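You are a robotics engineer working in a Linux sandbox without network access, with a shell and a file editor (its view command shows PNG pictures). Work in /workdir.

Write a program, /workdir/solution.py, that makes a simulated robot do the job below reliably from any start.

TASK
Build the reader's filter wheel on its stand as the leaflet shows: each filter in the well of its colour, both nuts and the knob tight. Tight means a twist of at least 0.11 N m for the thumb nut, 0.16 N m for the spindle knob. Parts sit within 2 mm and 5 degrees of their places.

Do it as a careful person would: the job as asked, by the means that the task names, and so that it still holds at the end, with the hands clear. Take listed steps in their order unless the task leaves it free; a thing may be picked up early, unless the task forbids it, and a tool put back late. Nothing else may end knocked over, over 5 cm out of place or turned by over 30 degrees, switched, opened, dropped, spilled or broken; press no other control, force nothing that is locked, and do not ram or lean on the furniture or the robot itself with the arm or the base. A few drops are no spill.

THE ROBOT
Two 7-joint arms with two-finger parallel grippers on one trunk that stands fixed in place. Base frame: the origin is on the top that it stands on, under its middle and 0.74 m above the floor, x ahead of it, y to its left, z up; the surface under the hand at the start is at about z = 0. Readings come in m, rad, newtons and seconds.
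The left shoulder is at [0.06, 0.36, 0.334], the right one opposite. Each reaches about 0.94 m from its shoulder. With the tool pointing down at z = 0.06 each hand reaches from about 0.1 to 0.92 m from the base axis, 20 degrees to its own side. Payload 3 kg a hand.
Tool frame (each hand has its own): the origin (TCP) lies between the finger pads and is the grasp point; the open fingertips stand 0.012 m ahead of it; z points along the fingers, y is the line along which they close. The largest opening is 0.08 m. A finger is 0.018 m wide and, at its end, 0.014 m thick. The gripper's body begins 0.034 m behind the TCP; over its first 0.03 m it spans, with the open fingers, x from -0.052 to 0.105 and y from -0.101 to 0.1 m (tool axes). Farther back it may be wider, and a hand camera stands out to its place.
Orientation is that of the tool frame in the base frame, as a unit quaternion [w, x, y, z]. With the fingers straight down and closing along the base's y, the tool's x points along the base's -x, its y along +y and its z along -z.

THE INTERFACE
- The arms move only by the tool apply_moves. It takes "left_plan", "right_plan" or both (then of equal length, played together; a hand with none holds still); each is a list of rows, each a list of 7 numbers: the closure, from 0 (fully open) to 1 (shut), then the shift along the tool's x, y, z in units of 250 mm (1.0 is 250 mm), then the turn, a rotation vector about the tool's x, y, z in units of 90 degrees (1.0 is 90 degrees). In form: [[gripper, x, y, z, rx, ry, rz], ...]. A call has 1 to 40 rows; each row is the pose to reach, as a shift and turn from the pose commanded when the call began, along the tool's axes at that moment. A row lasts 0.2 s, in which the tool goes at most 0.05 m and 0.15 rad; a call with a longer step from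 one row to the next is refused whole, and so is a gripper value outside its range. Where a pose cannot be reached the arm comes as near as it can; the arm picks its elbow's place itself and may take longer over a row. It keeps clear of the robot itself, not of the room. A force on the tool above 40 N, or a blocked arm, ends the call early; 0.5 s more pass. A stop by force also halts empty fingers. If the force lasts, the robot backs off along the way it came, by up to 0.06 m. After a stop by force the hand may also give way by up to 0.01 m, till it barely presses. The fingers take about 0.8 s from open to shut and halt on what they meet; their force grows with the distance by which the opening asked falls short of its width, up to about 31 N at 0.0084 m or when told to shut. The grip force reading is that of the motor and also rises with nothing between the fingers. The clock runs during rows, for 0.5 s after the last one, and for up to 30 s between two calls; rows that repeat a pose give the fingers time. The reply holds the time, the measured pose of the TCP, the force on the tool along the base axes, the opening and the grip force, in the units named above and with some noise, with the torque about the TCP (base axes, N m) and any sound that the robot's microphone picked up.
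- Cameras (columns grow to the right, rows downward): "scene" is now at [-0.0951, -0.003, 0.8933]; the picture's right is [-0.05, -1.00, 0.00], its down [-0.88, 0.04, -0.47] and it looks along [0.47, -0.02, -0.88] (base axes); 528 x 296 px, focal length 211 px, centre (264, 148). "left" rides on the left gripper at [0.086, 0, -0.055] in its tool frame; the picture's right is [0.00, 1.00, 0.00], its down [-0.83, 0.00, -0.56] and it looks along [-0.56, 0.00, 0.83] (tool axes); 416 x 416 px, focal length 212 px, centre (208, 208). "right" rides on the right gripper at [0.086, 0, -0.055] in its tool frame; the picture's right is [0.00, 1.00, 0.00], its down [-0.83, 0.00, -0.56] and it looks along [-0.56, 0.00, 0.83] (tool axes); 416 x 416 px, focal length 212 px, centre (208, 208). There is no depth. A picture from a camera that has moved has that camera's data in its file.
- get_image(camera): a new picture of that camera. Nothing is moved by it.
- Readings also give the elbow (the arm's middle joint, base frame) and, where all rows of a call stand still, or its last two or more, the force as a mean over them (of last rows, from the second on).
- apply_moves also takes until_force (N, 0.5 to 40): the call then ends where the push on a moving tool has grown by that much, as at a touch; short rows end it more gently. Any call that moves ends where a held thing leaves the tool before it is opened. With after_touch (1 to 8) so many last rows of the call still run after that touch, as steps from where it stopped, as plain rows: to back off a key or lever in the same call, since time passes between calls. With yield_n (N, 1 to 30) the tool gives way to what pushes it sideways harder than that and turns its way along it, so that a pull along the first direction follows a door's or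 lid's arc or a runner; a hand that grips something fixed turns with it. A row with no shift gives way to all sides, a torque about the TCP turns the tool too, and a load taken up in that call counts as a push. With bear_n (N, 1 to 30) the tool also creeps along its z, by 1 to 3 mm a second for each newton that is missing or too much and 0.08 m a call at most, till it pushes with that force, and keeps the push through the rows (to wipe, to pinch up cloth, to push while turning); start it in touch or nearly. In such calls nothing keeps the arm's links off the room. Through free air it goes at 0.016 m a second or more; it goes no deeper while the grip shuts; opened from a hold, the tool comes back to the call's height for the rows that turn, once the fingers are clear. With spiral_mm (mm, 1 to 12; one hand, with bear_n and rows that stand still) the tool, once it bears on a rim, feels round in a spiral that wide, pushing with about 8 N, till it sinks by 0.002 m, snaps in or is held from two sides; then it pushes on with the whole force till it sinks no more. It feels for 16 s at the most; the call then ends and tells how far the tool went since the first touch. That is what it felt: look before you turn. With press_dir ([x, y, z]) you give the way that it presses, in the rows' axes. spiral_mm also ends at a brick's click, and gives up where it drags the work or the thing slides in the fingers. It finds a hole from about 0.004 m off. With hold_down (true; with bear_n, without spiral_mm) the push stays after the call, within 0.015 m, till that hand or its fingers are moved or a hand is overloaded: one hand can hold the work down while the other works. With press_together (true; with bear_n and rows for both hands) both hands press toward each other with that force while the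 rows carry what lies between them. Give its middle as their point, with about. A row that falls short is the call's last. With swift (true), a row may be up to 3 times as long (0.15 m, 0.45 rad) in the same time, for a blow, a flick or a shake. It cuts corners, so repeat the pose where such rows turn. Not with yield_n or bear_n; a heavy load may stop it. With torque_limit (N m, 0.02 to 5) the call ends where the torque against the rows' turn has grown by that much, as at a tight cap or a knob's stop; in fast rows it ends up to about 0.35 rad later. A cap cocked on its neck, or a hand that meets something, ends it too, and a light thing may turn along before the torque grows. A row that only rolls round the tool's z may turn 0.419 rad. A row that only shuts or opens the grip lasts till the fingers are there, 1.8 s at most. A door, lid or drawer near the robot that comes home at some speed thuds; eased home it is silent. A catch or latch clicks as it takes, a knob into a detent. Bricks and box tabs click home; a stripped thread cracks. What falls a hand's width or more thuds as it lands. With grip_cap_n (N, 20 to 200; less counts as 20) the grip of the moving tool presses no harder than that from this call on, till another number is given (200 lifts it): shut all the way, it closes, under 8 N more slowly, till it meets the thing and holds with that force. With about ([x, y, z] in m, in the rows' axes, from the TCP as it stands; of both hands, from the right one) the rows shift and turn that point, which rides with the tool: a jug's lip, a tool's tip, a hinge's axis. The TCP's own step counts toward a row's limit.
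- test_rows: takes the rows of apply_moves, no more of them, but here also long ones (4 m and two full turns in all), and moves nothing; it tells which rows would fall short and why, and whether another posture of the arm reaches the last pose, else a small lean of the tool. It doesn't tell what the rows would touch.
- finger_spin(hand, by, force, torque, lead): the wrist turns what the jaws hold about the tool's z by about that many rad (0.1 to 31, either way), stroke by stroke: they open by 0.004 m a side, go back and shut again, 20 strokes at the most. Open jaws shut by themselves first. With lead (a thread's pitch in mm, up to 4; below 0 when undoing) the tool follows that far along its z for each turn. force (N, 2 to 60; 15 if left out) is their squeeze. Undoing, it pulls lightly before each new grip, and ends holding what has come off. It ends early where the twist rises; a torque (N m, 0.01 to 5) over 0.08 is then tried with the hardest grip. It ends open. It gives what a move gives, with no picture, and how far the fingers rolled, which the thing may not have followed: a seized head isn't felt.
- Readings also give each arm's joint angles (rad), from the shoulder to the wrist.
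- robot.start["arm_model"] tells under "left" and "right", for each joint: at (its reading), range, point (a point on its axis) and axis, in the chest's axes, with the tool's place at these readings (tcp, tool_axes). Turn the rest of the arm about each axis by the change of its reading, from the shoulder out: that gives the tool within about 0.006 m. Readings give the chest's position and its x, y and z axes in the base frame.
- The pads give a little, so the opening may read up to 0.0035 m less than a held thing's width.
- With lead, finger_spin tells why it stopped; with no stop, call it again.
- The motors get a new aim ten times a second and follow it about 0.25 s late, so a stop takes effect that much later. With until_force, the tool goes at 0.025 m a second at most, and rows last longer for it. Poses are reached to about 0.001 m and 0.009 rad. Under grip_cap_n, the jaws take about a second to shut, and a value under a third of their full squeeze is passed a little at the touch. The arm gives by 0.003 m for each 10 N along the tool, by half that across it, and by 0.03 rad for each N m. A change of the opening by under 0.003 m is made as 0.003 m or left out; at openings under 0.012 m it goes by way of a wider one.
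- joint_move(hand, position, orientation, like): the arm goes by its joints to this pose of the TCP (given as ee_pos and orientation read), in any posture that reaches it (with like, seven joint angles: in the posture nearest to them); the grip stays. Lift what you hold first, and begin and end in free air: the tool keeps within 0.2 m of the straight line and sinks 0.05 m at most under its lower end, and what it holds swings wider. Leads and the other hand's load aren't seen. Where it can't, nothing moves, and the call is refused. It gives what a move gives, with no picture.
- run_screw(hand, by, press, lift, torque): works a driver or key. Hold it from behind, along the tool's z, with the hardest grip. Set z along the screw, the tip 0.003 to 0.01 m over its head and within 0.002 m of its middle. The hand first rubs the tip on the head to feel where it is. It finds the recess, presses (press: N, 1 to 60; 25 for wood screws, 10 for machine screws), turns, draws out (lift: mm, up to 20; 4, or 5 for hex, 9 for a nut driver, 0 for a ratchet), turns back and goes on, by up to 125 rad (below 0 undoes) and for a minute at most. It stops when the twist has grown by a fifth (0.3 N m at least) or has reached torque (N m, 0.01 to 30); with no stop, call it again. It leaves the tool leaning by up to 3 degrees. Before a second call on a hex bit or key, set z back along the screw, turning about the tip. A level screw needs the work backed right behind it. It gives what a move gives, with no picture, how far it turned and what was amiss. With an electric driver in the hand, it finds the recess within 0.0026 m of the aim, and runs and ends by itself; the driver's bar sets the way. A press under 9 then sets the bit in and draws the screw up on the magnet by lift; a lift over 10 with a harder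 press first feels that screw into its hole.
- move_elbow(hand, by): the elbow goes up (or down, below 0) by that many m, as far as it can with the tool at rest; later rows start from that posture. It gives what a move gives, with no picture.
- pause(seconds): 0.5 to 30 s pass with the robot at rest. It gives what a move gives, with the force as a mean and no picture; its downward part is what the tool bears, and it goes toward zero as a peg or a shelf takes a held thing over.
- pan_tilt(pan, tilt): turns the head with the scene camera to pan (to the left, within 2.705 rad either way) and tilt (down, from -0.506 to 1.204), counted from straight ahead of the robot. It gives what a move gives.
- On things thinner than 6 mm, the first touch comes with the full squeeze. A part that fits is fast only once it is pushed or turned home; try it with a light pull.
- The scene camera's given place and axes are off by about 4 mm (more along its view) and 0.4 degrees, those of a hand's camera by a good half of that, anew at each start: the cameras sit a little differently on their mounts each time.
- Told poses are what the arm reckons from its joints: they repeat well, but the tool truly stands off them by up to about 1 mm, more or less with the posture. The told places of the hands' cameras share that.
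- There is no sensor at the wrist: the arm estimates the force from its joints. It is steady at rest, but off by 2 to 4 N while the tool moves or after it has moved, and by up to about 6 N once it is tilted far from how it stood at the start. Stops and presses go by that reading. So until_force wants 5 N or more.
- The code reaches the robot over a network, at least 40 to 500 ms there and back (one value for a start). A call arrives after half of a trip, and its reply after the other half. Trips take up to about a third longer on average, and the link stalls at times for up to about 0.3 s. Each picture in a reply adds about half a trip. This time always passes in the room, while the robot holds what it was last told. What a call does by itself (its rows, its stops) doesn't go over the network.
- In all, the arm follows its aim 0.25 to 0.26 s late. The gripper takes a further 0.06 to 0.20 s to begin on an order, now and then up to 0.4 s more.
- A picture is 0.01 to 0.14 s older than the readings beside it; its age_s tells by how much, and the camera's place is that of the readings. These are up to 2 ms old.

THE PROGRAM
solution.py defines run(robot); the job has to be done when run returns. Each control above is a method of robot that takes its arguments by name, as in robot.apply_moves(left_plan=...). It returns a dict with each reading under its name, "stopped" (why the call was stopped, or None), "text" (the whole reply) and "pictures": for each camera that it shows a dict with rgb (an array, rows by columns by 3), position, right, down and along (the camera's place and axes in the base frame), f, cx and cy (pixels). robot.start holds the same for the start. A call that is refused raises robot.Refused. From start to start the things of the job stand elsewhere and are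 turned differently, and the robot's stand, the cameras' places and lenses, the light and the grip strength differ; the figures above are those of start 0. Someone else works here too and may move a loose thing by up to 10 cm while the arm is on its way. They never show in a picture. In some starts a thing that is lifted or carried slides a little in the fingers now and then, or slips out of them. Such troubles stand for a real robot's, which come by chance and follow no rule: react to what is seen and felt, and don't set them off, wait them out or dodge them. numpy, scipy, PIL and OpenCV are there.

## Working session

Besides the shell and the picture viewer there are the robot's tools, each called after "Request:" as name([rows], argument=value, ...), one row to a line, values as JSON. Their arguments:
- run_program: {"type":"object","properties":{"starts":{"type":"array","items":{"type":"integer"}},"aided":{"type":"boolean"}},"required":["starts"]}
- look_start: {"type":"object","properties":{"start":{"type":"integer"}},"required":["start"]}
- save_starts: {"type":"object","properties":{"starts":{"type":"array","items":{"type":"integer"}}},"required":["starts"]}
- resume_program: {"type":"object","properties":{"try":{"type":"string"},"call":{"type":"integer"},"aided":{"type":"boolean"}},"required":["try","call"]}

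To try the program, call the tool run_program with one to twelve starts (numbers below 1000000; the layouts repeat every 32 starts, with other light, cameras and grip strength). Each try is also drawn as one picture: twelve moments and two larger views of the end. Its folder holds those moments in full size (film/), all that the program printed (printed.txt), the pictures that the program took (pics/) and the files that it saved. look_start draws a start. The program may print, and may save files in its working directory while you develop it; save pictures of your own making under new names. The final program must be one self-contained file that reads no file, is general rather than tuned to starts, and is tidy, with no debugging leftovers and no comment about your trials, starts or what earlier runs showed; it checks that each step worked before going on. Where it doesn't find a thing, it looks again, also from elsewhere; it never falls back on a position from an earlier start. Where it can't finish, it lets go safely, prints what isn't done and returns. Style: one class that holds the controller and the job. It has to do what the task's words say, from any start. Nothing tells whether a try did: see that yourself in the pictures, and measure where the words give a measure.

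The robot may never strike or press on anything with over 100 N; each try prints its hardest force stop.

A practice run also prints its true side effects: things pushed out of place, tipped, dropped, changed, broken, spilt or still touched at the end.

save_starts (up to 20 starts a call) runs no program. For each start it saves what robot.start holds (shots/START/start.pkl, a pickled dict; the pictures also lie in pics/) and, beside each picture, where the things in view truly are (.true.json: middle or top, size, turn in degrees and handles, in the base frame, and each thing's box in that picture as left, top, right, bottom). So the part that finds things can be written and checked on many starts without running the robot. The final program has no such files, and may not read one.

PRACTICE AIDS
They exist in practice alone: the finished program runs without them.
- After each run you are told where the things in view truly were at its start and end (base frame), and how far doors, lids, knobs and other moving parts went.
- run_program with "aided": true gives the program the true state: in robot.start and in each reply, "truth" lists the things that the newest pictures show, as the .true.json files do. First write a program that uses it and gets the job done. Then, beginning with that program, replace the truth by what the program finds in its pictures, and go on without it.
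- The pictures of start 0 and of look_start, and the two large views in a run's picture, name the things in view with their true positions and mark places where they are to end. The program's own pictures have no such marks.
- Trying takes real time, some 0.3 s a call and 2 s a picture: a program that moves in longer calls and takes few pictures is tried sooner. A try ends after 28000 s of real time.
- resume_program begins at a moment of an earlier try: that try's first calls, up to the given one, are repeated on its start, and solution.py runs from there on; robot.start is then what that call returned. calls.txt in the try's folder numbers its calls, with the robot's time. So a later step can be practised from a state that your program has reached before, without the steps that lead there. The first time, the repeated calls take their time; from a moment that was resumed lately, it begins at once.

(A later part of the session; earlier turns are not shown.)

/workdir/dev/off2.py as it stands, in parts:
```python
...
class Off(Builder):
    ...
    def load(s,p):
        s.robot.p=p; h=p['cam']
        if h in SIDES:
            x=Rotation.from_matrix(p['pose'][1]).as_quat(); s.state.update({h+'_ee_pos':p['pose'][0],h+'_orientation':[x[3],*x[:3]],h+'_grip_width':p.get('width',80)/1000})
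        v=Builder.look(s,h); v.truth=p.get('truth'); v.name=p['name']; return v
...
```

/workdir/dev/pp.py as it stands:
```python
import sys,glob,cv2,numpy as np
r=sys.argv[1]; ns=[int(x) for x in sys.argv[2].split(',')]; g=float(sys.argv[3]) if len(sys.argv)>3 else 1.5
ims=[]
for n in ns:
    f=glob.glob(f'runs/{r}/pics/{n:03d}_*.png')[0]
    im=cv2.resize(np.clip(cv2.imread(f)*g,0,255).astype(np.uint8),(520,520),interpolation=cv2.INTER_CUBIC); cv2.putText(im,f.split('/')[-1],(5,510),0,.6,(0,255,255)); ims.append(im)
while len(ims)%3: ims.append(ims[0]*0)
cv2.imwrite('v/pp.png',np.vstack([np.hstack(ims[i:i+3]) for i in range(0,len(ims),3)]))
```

View /workdir/v/pp.png

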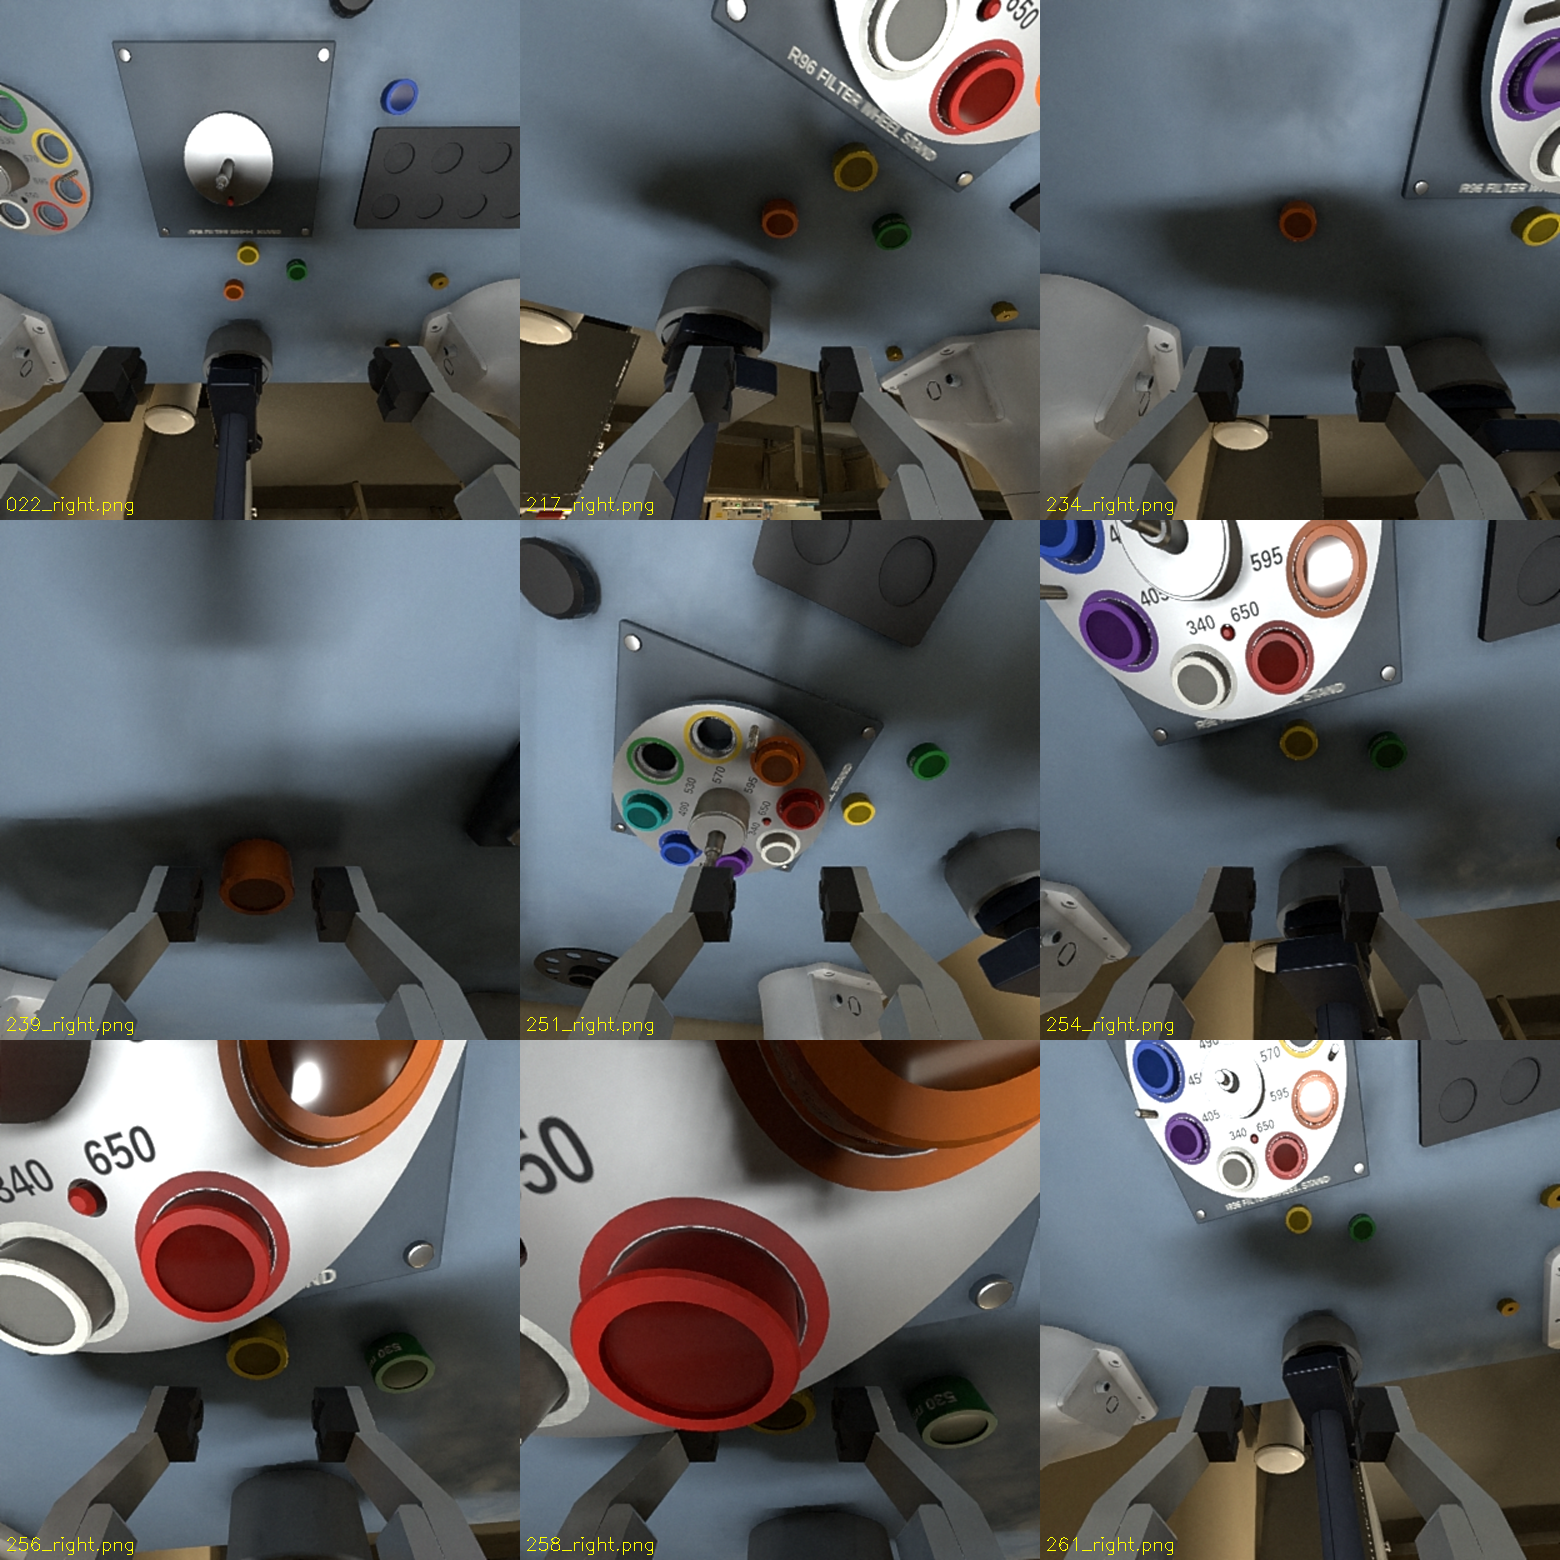

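```bash
cd /workdir; for s in 20 21 22 23 25 26 27 28 29 30 31; do echo "== $s"; grep -v "upright hand" runs/027_start$s/printed.txt; done; cat > dev/pl.py <<'E'
import json,glob,sys
r=sys.argv[1]; a,b=(int(sys.argv[2]),int(sys.argv[3])) if len(sys.argv)>2 else (50,9999)
for f in sorted(glob.glob(f'runs/{r}/pics/*.json'),key=lambda f:int(f.split('/')[-1].split('_')[0])):
    j=json.load(open(f)); n=f.split('/')[-1][:-5]
    if a<=int(n.split('_')[0])<=b: print(n[:-4] if n.endswith('right') else n[:-3],*[round(x*1000) for x in j['position']],end=' | ')
E
python3 dev/pl.py 027_start27
```

```text
== 20
The filter wheel is built.
== 21
drive pulley: it is not where it was; trying again.
spindle knob: it slipped out of the fingers; trying again.
The filter wheel is built.
== 22
teal filter: it sits too high; trying again.
white filter: it does not go in; trying again.
The filter wheel is built.
== 23
violet filter: it is not where it was; trying again.
The filter wheel is built.
== 25
teal filter: it does not go in; trying again.
The filter wheel is built.
== 26
The filter wheel is built.
== 27
orange filter: it does not go in; trying again.
orange filter: it slipped out of the fingers; trying again.
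orange filter: it slipped out of the fingers; trying again.
orange filter: from nearby it is another part; trying again.
orange filter: it slipped out of the fingers; trying again.
The filter wheel is built.
== 28
The filter wheel is built.
== 29
green filter: it sits too high; trying again.
green filter: it does not go in; trying again.
The filter wheel is built.
== 30
The filter wheel is built.
== 31
thumb nut 1: it is not where it was; trying again.
The filter wheel is built.
053_r 249 146 184 | 056_r 250 145 108 | 058_r 250 146 85 | 067_r 269 -114 178 | 073_r 269 -113 184 | 077_r 358 -526 184 | 079_r 360 -526 98 | 081_r 360 -526 74 | 088_r 346 -114 120 | 094_r 345 -113 185 | 098_r 320 -436 225 | 100_r 255 -420 137 | 102_r 238 -415 112 | 115_r 307 -502 185 | 118_r 307 -500 98 | 120_r 307 -501 74 | 127_r 402 -74 120 | 132_r 400 -72 185 | 136_r 371 -198 184 | 138_r 371 -197 98 | 140_r 373 -196 74 | 147_r 259 -73 120 | 152_r 258 -73 185 | 156_r 397 16 184 | 158_r 398 17 98 | 160_r 398 16 74 | 167_r 197 -23 120 | 172_r 199 -25 184 | 175_r 361 -14 184 | 178_r 361 -14 98 | 180_r 361 -15 74 | 186_r 215 -126 121 | 194_r 216 -130 184 | 198_r 374 -302 184 | 200_r 373 -302 98 | 202_r 374 -302 74 | 208_r 323 -187 120 | 231_r 97 -58 274 | 237_l 147 -110 95 | 242_l 264 -144 124 | 248_l 298 -28 95 | 253_l 265 6 125 | 272_l 104 70 96 | 278_r 140 -45 95 | 283_r 255 -10 95 | 290_l 221 104 95 | 303_r 315 118 274 | 308_l 233 -135 132 | 314_r 269 -168 131 | 321_l 384 -54 132 | 326_l 308 -10 132 | 331_l 278 -225 174 | 333_l 272 -209 112 | 338_l 177 96 94 | 344_r 253 -30 95 | 349_r 329 14 94 | 357_l 211 129 95 | 367_r 270 140 274 | 372_r 173 55 95 | 377_r 299 -20 95 | 382_r 334 96 96 | 387_r 299 130 96 | 407_r 375 -318 95 | 412_r 492 -435 95 | 417_r 526 -401 95 | 423_r 410 -285 95 | 444_r 315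 -199 96 | 449_r 430 -314 96 | 454_r 474 -240 95 | 459_r 348 -165 97 | 464_r 308 -216 185 | 466_r 308 -215 97 | 468_r 308 -218 74 | 474_r 324 -187 120 | 479_r 324 -186 184 | 483_l 299 -220 184 | 485_l 298 -220 97 | 487_l 299 -220 74 | 494_l 401 -34 119 | 501_l 395 -34 184 | 504_l 257 -111 184 | 506_l 256 -112 98 | 508_l 257 -112 74 | 514_l 367 8 120 | 519_l 367 8 184 | 523_l 253 -15 242 | 526_l 369 -131 242 | 529_l 403 -97 243 | 532_l 370 19 242 | 535_l 420 325 185 | 537_l 421 325 96 | 539_l 421 324 72 | 545_l 404 -15 140 | 550_l 402 -14 184 | 555_r 350 -495 184 | 557_r 349 -496 96 | 559_r 350 -495 70 | 565_r 402 -160 137 | 589_r 304 -199 184 | 592_r 210 -61 184 | 594_r 211 -61 95 | 596_r 211 -62 71 | 602_r 352 -75 138 | 627_r 293 -69 184 | 631_r 342 -270 185 | 633_r 343 -270 93 | 635_r 342 -272 69 | 641_r 328 -140 163 | 646_r 326 -140 185 | 650_r 249 -143 231 | 652_r 164 -230 143 | 654_r 141 -254 119 | 667_l 97 -202 184 | 670_l 96 -204 96 | 672_l 97 -203 71 | 678_l 331 29 165 | 703_l 403 -11 184 | 
```

View /workdir/runs/027_start27/film.png

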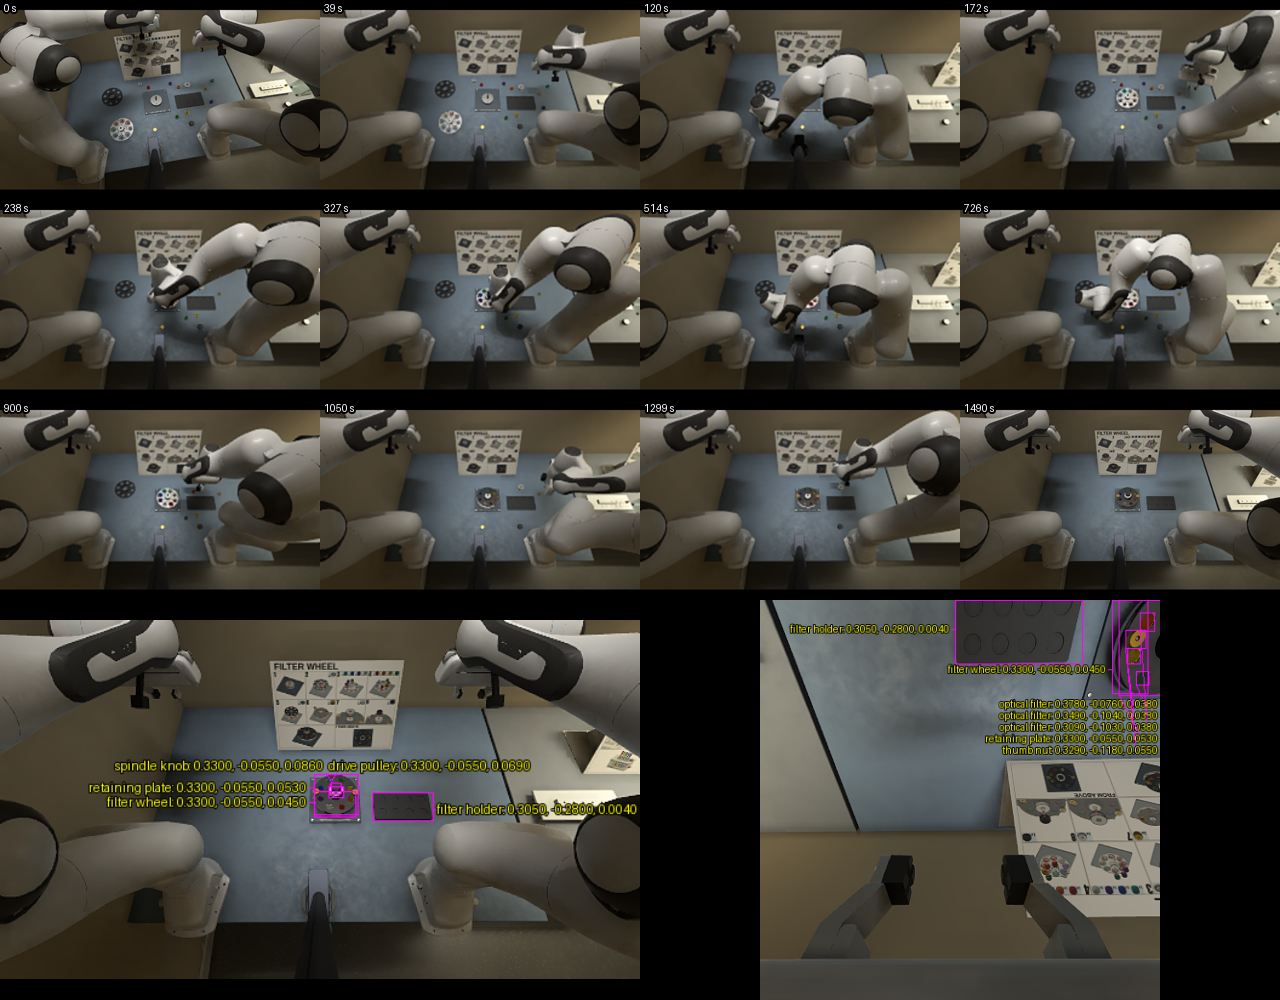

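```bash
cd /workdir; sed -n '200,232p' runs/027_start27/calls.txt | tr '\n' ';'; python3 dev/pp.py 027_start27 202,208,237,253,272,308,331,333,338
```

```text
200 395.7 s get_image;201 397.6 s apply_moves;202 405.1 s joint_move;203 405.7 s test_rows;204 407.1 s apply_moves;205 407.6 s get_image;206 409.2 s apply_moves;207 412.5 s joint_move;208 413.0 s test_rows;209 414.6 s apply_moves;210 415.0 s get_image;211 416.8 s apply_moves;212 419.0 s joint_move;213 419.5 s test_rows;214 420.9 s apply_moves;215 421.4 s get_image;216 423.0 s apply_moves;217 432.6 s joint_move;218 433.0 s test_rows;219 434.6 s apply_moves;220 436.7 s apply_moves;221 438.5 s apply_moves;222 440.2 s apply_moves;223 446.7 s joint_move;224 447.1 s test_rows;225 448.9 s apply_moves;226 451.6 s apply_moves;227 453.1 s apply_moves;228 454.9 s apply_moves;229 460.4 s joint_move;230 460.8 s test_rows;231 462.4 s apply_moves;232 462.9 s get_image;
```

View /workdir/v/pp.png

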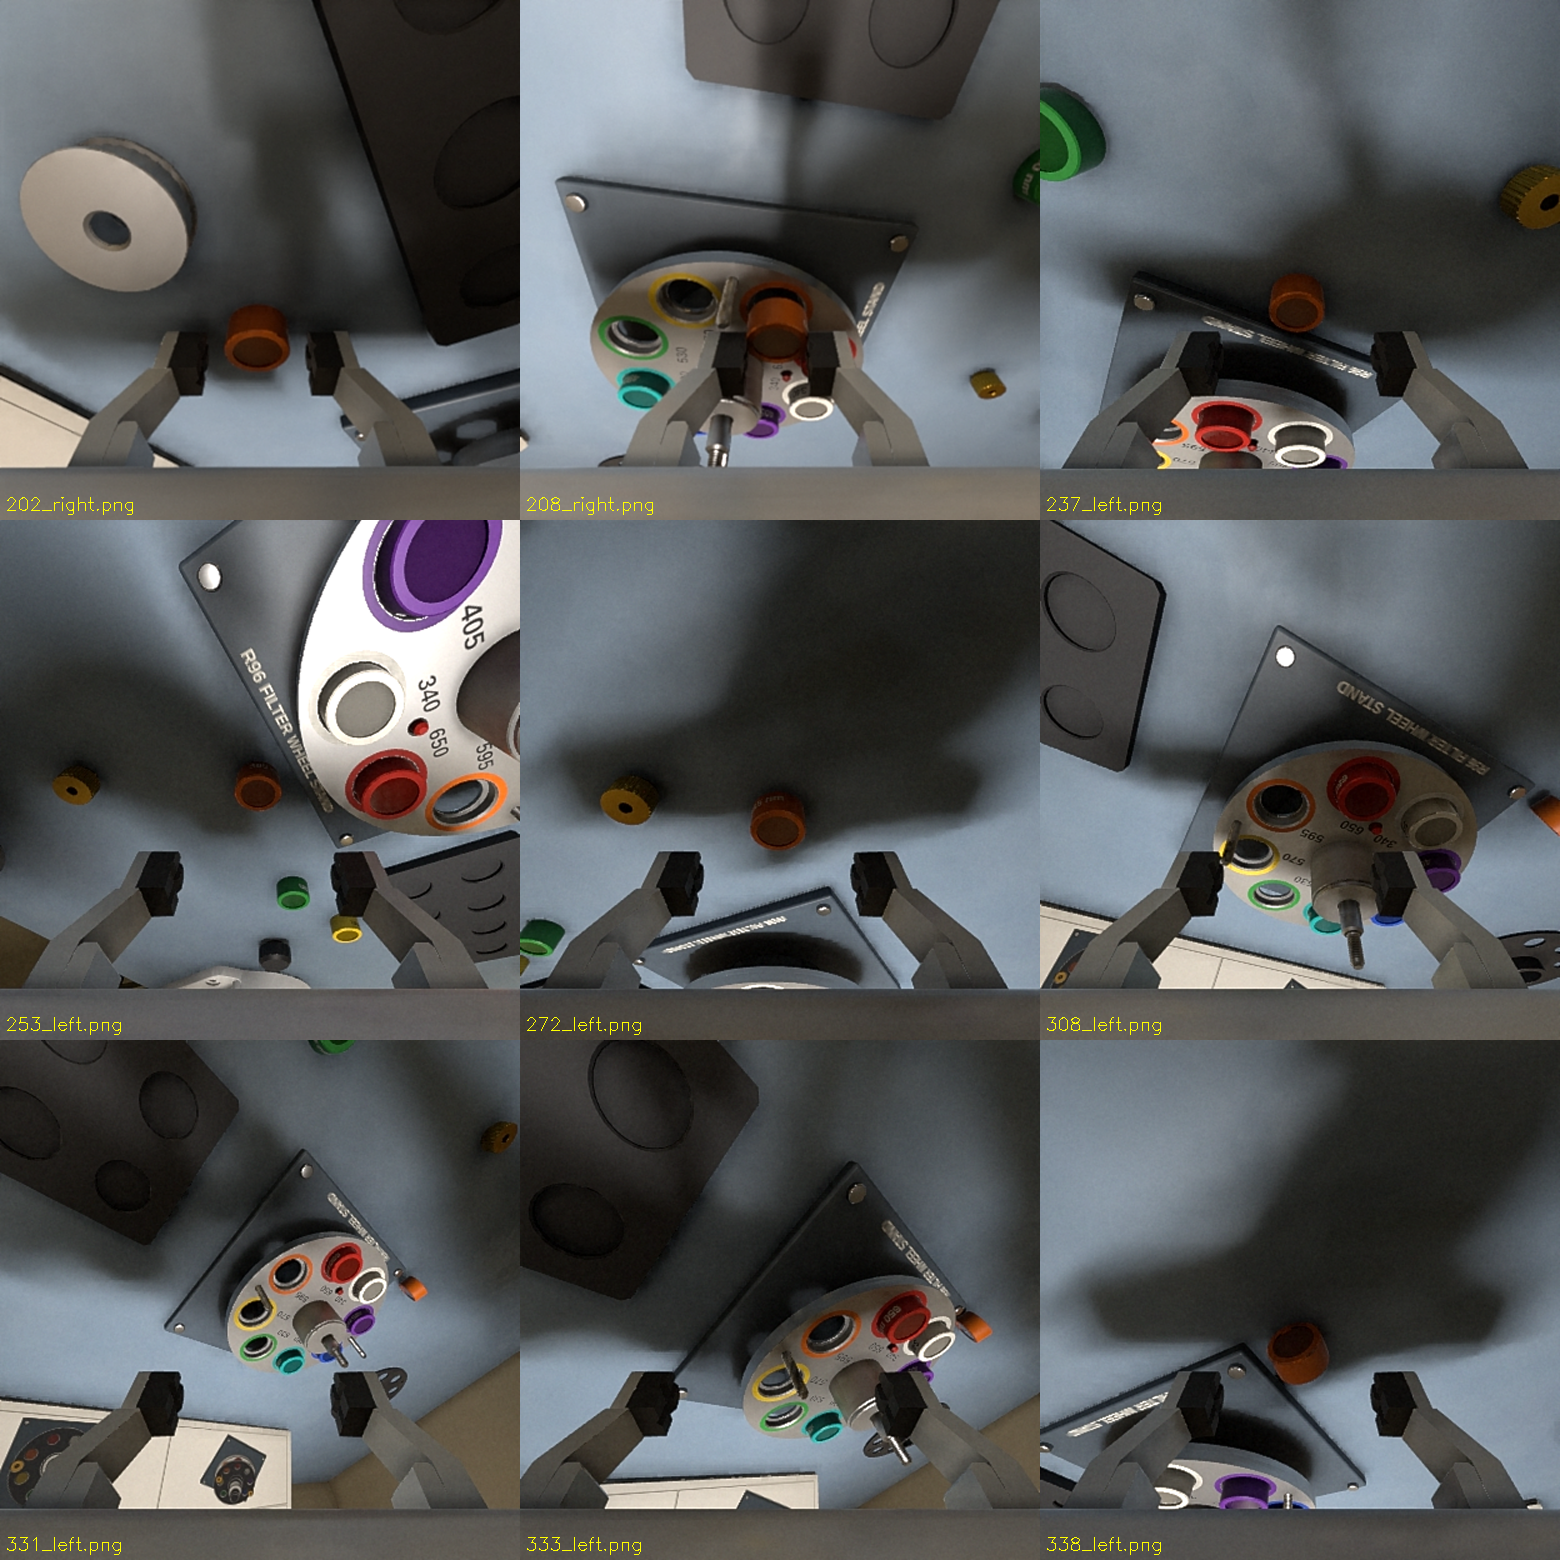

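```bash
cd /workdir; sed -n '172,200p' runs/027_start27/calls.txt | tr '\n' ';'
```

```text
172 317.3 s get_image;173 319.2 s apply_moves;174 321.1 s apply_moves;175 323.2 s joint_move;176 323.7 s test_rows;177 325.3 s apply_moves;178 325.9 s get_image;179 327.4 s apply_moves;180 330.0 s apply_moves;181 337.5 s apply_moves;182 338.9 s apply_moves;183 344.8 s apply_moves;184 346.0 s apply_moves;185 352.1 s apply_moves;186 353.5 s apply_moves;187 359.3 s apply_moves;188 360.5 s apply_moves;189 362.0 s apply_moves;190 368.5 s joint_move;191 369.0 s test_rows;192 371.8 s apply_moves;193 374.2 s apply_moves;194 377.0 s joint_move;195 377.6 s get_image;196 389.7 s joint_move;197 393.2 s joint_move;198 393.7 s test_rows;199 395.2 s apply_moves;200 395.7 s get_image;
```

```bash
cd /workdir; for s in 22 25 29; do echo "== $s"; python3 dev/pl.py 027_start$s 70 330; echo; done
```

```text
== 22
071_l 310 -38 183 | 075_l 385 61 185 | 077_l 385 61 97 | 079_l 385 61 74 | 086_l 293 55 120 | 092_l 293 55 184 | 095_l 293 56 184 | 097_l 293 55 131 | 099_l 291 56 108 | 106_l 293 55 121 | 117_l 286 55 178 | 120_l 290 -202 166 | 122_l 296 -217 78 | 125_l 296 -222 53 | 137_l 292 -246 184 | 139_l 292 -246 98 | 141_l 292 -246 74 | 148_l 434 106 120 | 154_l 434 106 184 | 158_l 164 -240 184 | 160_l 164 -239 98 | 162_l 165 -240 74 | 170_l 364 162 120 | 178_l 361 164 184 | 181_l 529 -40 184 | 183_l 528 -38 98 | 185_l 529 -38 72 | 192_l 196 56 118 | 218_r 262 37 184 | 220_r 262 38 98 | 223_r 262 38 73 | 229_r 293 -20 119 | 234_r 294 -20 184 | 237_r 407 -131 185 | 240_r 408 -130 98 | 242_r 407 -131 74 | 248_r 216 -30 120 | 253_r 215 -28 184 | 258_r 507 -363 132 | 260_r 544 -325 43 | 262_r 555 -314 20 | 275_r 585 -343 185 | 277_r 585 -344 98 | 279_r 585 -344 74 | 285_r 363 -71 120 | 291_r 363 -71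 184 | 294_r 315 -369 218 | 296_r 267 -370 131 | 298_r 254 -370 106 | 310_r 328 -329 184 | 312_r 329 -330 98 | 314_r 328 -329 74 | 321_r 436 -15 121 | 327_r 435 -14 184 | 330_r 462 -362 184 | 
== 25
072_l 403 102 184 | 076_l 595 -98 184 | 078_l 595 -99 98 | 080_l 594 -101 74 | 089_l 391 249 119 | 113_l 378 226 184 | 115_l 382 225 98 | 118_l 382 224 74 | 124_l 313 113 120 | 130_l 312 113 183 | 133_l 306 13 184 | 135_l 307 14 98 | 138_l 307 13 74 | 144_l 362 108 120 | 150_l 361 109 184 | 154_r 292 -55 184 | 157_r 292 -55 98 | 159_r 292 -54 73 | 165_r 257 125 119 | 171_r 258 125 184 | 175_l 243 -107 131 | 177_l 204 -146 43 | 179_l 194 -157 18 | 194_r 253 -74 185 | 196_r 254 -73 97 | 199_r 254 -72 74 | 205_r 292 80 121 | 210_r 291 81 184 | 214_r 415 -259 184 | 216_r 415 -257 98 | 218_r 416 -257 74 | 224_r 249 47 120 | 232_r 250 44 184 | 235_r 126 -24 184 | 237_r 127 -25 98 | 240_r 127 -25 74 | 246_r 323 11 120 | 251_r 324 13 185 | 256_l 303 -176 184 | 258_l 304 -175 97 | 260_l 305 -176 74 | 266_l 404 165 120 | 271_l 405 166 184 | 276_r 190 98 184 | 278_r 191 98 98 | 280_r 191 98 73 | 287_r 445 180 119 | 295_r 443 176 185 | 299_l 330 607 184 | 301_l 327 608 97 | 304_l 328 607 71 | 310_l 391 83 140 | 315_l 390 83 184 | 319_l 136 -233 184 | 322_l 135 -232 95 | 324_l 135 -233 72 | 
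== 29
073_r 351 76 185 | 078_l 136 -13 184 | 080_l 136 -13 98 | 083_l 137 -14 74 | 089_l 295 4 121 | 095_l 294 5 185 | 098_l 124 -94 184 | 101_l 124 -91 98 | 103_l 124 -91 74 | 110_l 266 35 120 | 115_l 266 35 184 | 127_l 247 -161 166 | 129_l 229 -165 78 | 131_l 224 -167 53 | 143_l 255 -137 184 | 146_l 254 -135 98 | 148_l 254 -136 74 | 154_l 228 58 119 | 160_l 226 58 184 | 163_l 412 -225 184 | 166_l 413 -223 98 | 168_l 413 -223 73 | 174_l 199 7 120 | 180_l 198 7 184 | 184_r 304 -443 200 | 186_r 286 -439 112 | 189_r 282 -438 87 | 201_r 316 -407 185 | 203_r 314 -407 98 | 205_r 315 -407 73 | 211_r 270 -111 119 | 217_r 270 -111 184 | 220_r 314 -260 185 | 222_r 312 -261 98 | 224_r 313 -260 74 | 231_r 320 -139 119 | 239_r 323 -139 185 | 242_r 397 -8 184 | 244_r 397 -9 98 | 246_r 396 -9 74 | 252_r 266 -43 120 | 258_r 266 -42 184 | 262_l 206 -133 184 | 264_l 206 -132 97 | 266_l 206 -133 74 | 274_l 345 57 119 | 286_l 325 46 182 | 289_l 366 63 184 | 291_l 365 62 132 | 293_l 364 63 108 | 300_l 366 62 120 | 322_l 406 -72 184 | 324_l 413 -74 98 | 326_l 413 -72 74 | 
```

```bash
cd /workdir; cat > dev/pc.py <<'E'
import sys,glob,cv2,numpy as np
# pc.py x0 y0 size gain run:n ...
x0,y0,S,g=int(sys.argv[1]),int(sys.argv[2]),int(sys.argv[3]),float(sys.argv[4]); ims=[]
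for a in sys.argv[5:]:
    r,n=a.split(':'); f=glob.glob(f'runs/{r}/pics/{int(n):03d}_*.png')[0]
    im=cv2.resize(np.clip(cv2.imread(f)[y0:y0+S,x0:x0+S]*g,0,255).astype(np.uint8),(400,400),interpolation=cv2.INTER_CUBIC); cv2.putText(im,a[4:],(5,390),0,.6,(0,255,255)); ims.append(im)
while len(ims)%4: ims.append(ims[0]*0)
cv2.imwrite('v/pp.png',np.vstack([np.hstack(ims[i:i+4]) for i in range(0,len(ims),4)]))
E
R=027_start; python3 dev/pc.py 133 170 150 1.6 ${R}22:79 ${R}22:86 ${R}22:92 ${R}22:106 ${R}22:185 ${R}22:192 ${R}22:223 ${R}22:229 ${R}25:80 ${R}25:89 ${R}25:118 ${R}25:124 ${R}29:266 ${R}29:274 ${R}29:286 ${R}29:300
```

```text
(no output)
```

View /workdir/v/pp.png

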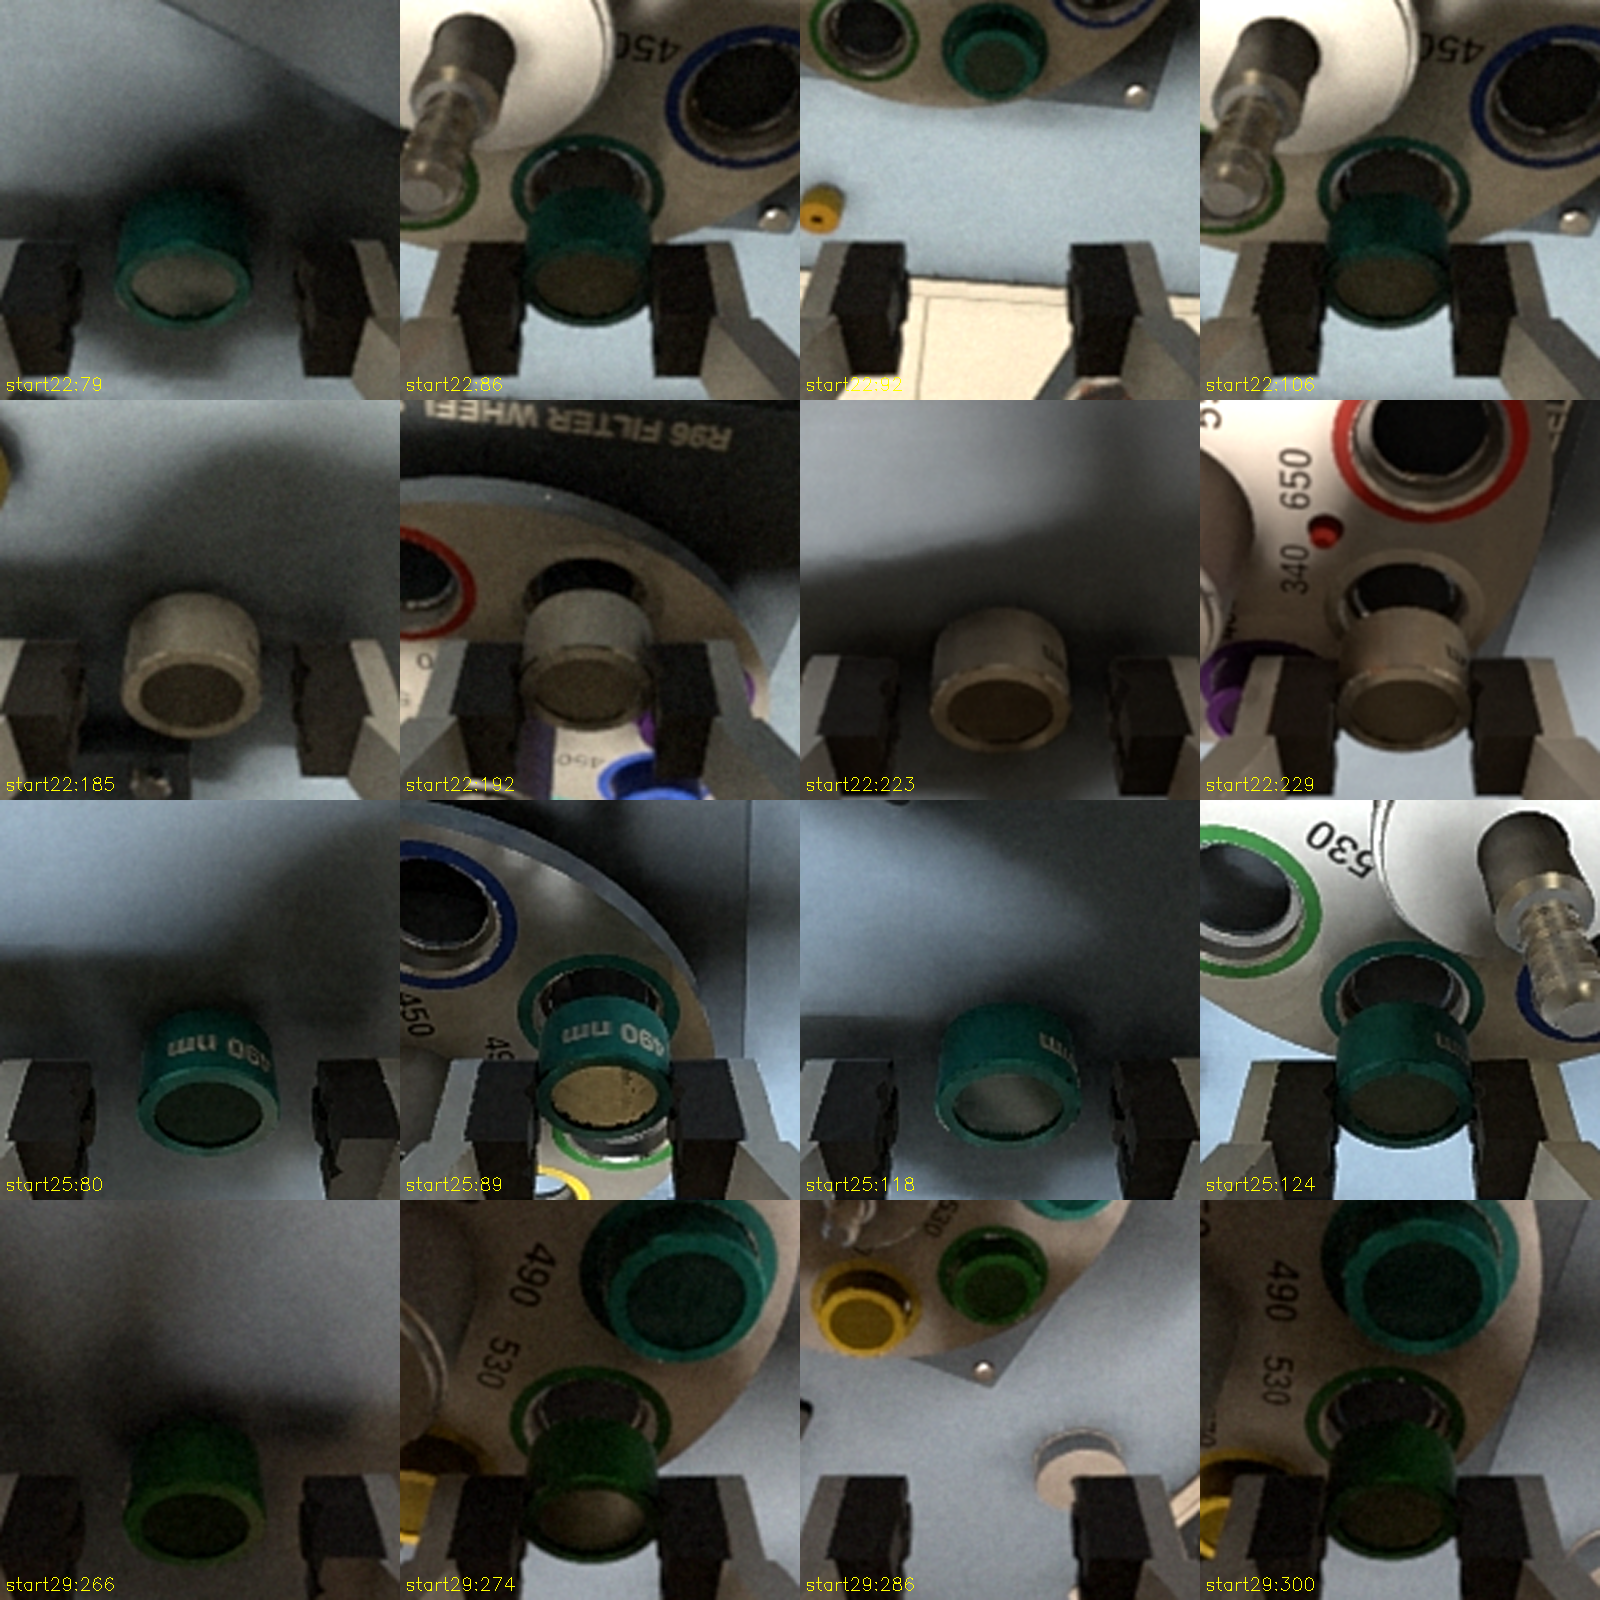

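```bash
cd /workdir; cat dev/mk.py; ls dev; cat dev/dbg.py 2>/dev/null | head -150
```

```text
import sys
src=''.join(open(f'/workdir/src/{n}.py').read() for n in ('a_head','b_arm','c_vision','d_find','e_job'))
if __name__=='__main__':
    for extra in sys.argv[1:]: src+='\n\n'+open(f'/workdir/dev/{extra}.py').read()
    compile(src,'solution.py','exec'); open('/workdir/solution.py','w').write(src); print(len(src.splitlines()),'lines')
_mem.py
base.py
col.pkl
dbg.py
ed.py
ik.py
kin.py
lg.sh
lg2.sh
m1.py
m2.py
m3.py
m4.py
meas.py
mk.py
off.py
off2.py
p10.py
p11.py
p12.py
p13.py
p14.py
p15.py
p16.py
p17.py
p6.py
p7.py
p8.py
p9.py
pc.py
pl.py
pp.py
probe_common.py
q1.py
rec.pkl
res.py
s.pkl
sh.py
t1.py
t2.py
t3.py
t4.py
t5.py
t6.py
t7.py
tests.pkl
u1.py
u2.py
u3.py
u4.py
w.pkl
w1.py
w2.py
w3.py
w4.py
w5.py
x1.py
x2.py
x3.py
x4.py
x5.py
x6.py
x7.py
x8.py
x9.py
y1.py
y2.py
y3.py
y4.py
y5.py
y6.py
y7.py
y8.py
y9.py
z1.py
z10.py
z11.py
z12.py
z13.py
z14.py
z15.py
z16.py
z17.py
z18.py
z19.py
z2.py
z20.py
z21.py
z22.py
z3.py
z4.py
z5.py
z6.py
z7.py
z8.py
z9.py
import pickle, time
np.set_printoptions(precision=2, suppress=True, linewidth=170)
KIND={'filter wheel':'wheel','retaining plate':'plate','optical filter':'filter','thumb nut':'nut','drive pulley':'pulley','spindle knob':'knob'}
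class Debug(Builder):
    def __init__(s, robot):
        super().__init__(robot); s.shots=[]; s.n=0; s.tag=''; s.file=open('shots.pkl','wb')
    def say(s,*a): print(f"[{s.n} {s.state['t']:.0f}]",*a,flush=True)
    CAP=1900
    def call(s, control, **k):
        if s.state['t']>s.CAP: s.say('TIME CAP'); raise KeyError('cap')
        try: r=super().call(control, **k)
        except s.robot.Refused as e: s.say('REFUSED',control,s.joints(s.hand),[np.round(b,2) for a,b in k.items() if a in('like','position')],e); raise
        s.n+=1; h=s.hand
        if control=='get_image': s.raw=r['pictures'][k['camera']]
        if control=='joint_move':
            e=s.joints(h)-k['like']
            if abs(e).max()>.4: s.say('   posture off',e)
        if control=='test_rows' and 'fall short' in r['text']: s.say('   test',s.pose(h)[:3,3],f'yaw {yaw_of(s.pose(h)):.2f}',s.joints(h),s.joints(OTHER[h]),r['text'][:170])
        opts={a:b for a,b in k.items() if 'plan' not in a}
        if control=='finger_spin' or control=='apply_moves' and (opts or r['stopped']) or control=='joint_move' and r['stopped']:
            s.say('    ',control,opts,s.pose(h)[:3,3],'F',r[h+'_force'],'T',r[h+'_wrist_torque'][2],'w',r[h+'_grip_width'],r.get('fingers rolled',''),'|',r['stopped'] or '', r['text'][:200].split('\n')[0] if 'spiral_mm' in opts else '')
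        if 'microphone' in r.get('text','') or r.get('sound'): s.say('   sound',[l for l in r['text'].split('\n') if 'microphone' in l or 'sound' in l])
        return r
    def look(s,camera):
        v=super().look(camera); p=dict(s.raw); p['rgb']=cv2.imencode('.png',np.asarray(p['rgb']))[1]
        p.update(cam=camera,n=s.n,name=sys_caller(),tag=s.tag,truth=s.state.get('truth'),state={k:x for k,x in s.state.items() if k not in('pictures','truth','arm_model','text')},
                 memory=pickle.dumps({k:getattr(s,k) for k in ('opening','hand','mounts','balance','stands','wheel_play','room','floors','loose','fallen','doubts','shaken')}|{'held':s.held and SimpleNamespace(**vars(s.held)|{'step':None})}),done=len(s.done))
        pickle.dump(p,s.file); s.file.flush(); return v
    def assemble(s,step):
        s.tag=step.name; s.say('==',step.name); return super().assemble(step)
    def survey(s,pan):
        super().survey(pan); s.say('stands',[(S[:2,3],round(yaw_of(S),4)) for S in s.stands.values()],[difference(np.eye(4),m)*[1,1,1,1e3,1e3,1e3] for m in s.mounts.values()][1:])
        s.say('map',*[f"{colour_of(t.tint) if t.kind=='filter' else t.kind}({t.pose[0,3]:.0f},{t.pose[1,3]:.0f}):{t.score:.2f}" for t in s.loose])
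    def reach_for(s,*a):
        tool,w,ok=super().reach_for(*a); s.say('  reach',s.hand,tool[:3,3],f'yaw {yaw_of(tool):.2f} lean {np.arcsin(tool[2,0]):.2f} tip {a[1].tip} {ok} w {w} op {s.opening[s.hand]}',s.joints(s.hand)); return tool,w,ok
    def sight(s,view,*a,**k):
        t=super().sight(view,*a,**k)
        if sys_caller()=='look_again': s.say('    sight',t.kind,t.tip,colour_of(t.tint),f'{abs(t.tint):.2f}/{np.degrees(np.angle(t.tint)):.0f}',t.pose[:2,3],f'yaw {np.degrees(yaw_of(t.pose)):.1f} score {t.score:.2f}','tcp',view[0].tool[:3,3])
        return t
    def told(s,t):
        if t is None: return 'None'
        T=[u for u in s.state.get('truth') or [] if u['name'] in KIND and np.hypot(*np.array(u['centre'][:2])*1000-t.pose[:2,3])<20]
        return f"{t.kind} tip{t.tip} {colour_of(t.tint)} {t.pose[:3,3].round(1)} yaw {np.degrees(yaw_of(t.pose)):.0f} slant {np.degrees(np.arccos(min(1,t.pose[2,2]))):.0f} score {getattr(t,'score',9):.2f} TRUE {[(KIND[u['name']],(np.array(u['centre'])*1000).round().tolist(),u['yaw'],u['tilt']) for u in T]}"
    def hunt(s,view,step):
        t0=time.process_time(); L=super().hunt(view,step); s.say('    hunt',view.tool[:2,3],f'{time.process_time()-t0:.1f}s',*['\n         '+s.told(t) for t in L]); return L
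    def inspect(s,step,thing):
        s.say('   inspect',s.told(thing)); t=super().inspect(step,thing); s.say('   ->',s.told(t)); return t
    def label_side(s,view,pose):
        r=super().label_side(view,pose); s.say('      label',round(100*float(r),2)); return r
    def measure_grasp(s,view):
        e=view.tool@s.held.grasp; S=SHAPES[s.held.kind]; d=s.held.kind in DISCS
        out=[]
        for lee in ((2,2,0,0,0,.03*d),(2,2,2,.05,.05,.03*d)):
            p=s.fit([view],S,e,lee,reach=4); D=difference(e,p); R=s.held.grasp[:3,:3]; out+=[R@D[:3],np.degrees(R@D[3:]),round(float(s.match(view,S,p)[0]),2)]
        s.say('    grasp',s.held.grasp[:3,3],'w',s.width(s.hand),*out)
        return super().measure_grasp(view)
    def measure_assembly(s,view,screens):
        p=super().measure_assembly(view,screens); s.say('    assembly',difference(s.stands[s.hand],p)[[0,1,5]]*[1,1,57.3]); return p
    def insert(s,tool):
        s.say('    insert',tool[:3,3],'now',difference(tool,s.pose(s.hand))*[1,1,1,1e3,1e3,1e3])
        super().insert(tool)
    def match(s,view,shape,pose,shifts=((0,0,0),),blur=0.0):
        r=super().match(view,shape,pose,shifts,blur)
        if sys_caller()=='check_seat': s.say('    seat',np.asarray(shifts)[r.argmax()],round(float(r.max()),2))
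        return r
def sys_caller():
    import sys
    return sys._getframe(2).f_code.co_name
def run(robot):
    Debug(robot).build()
```

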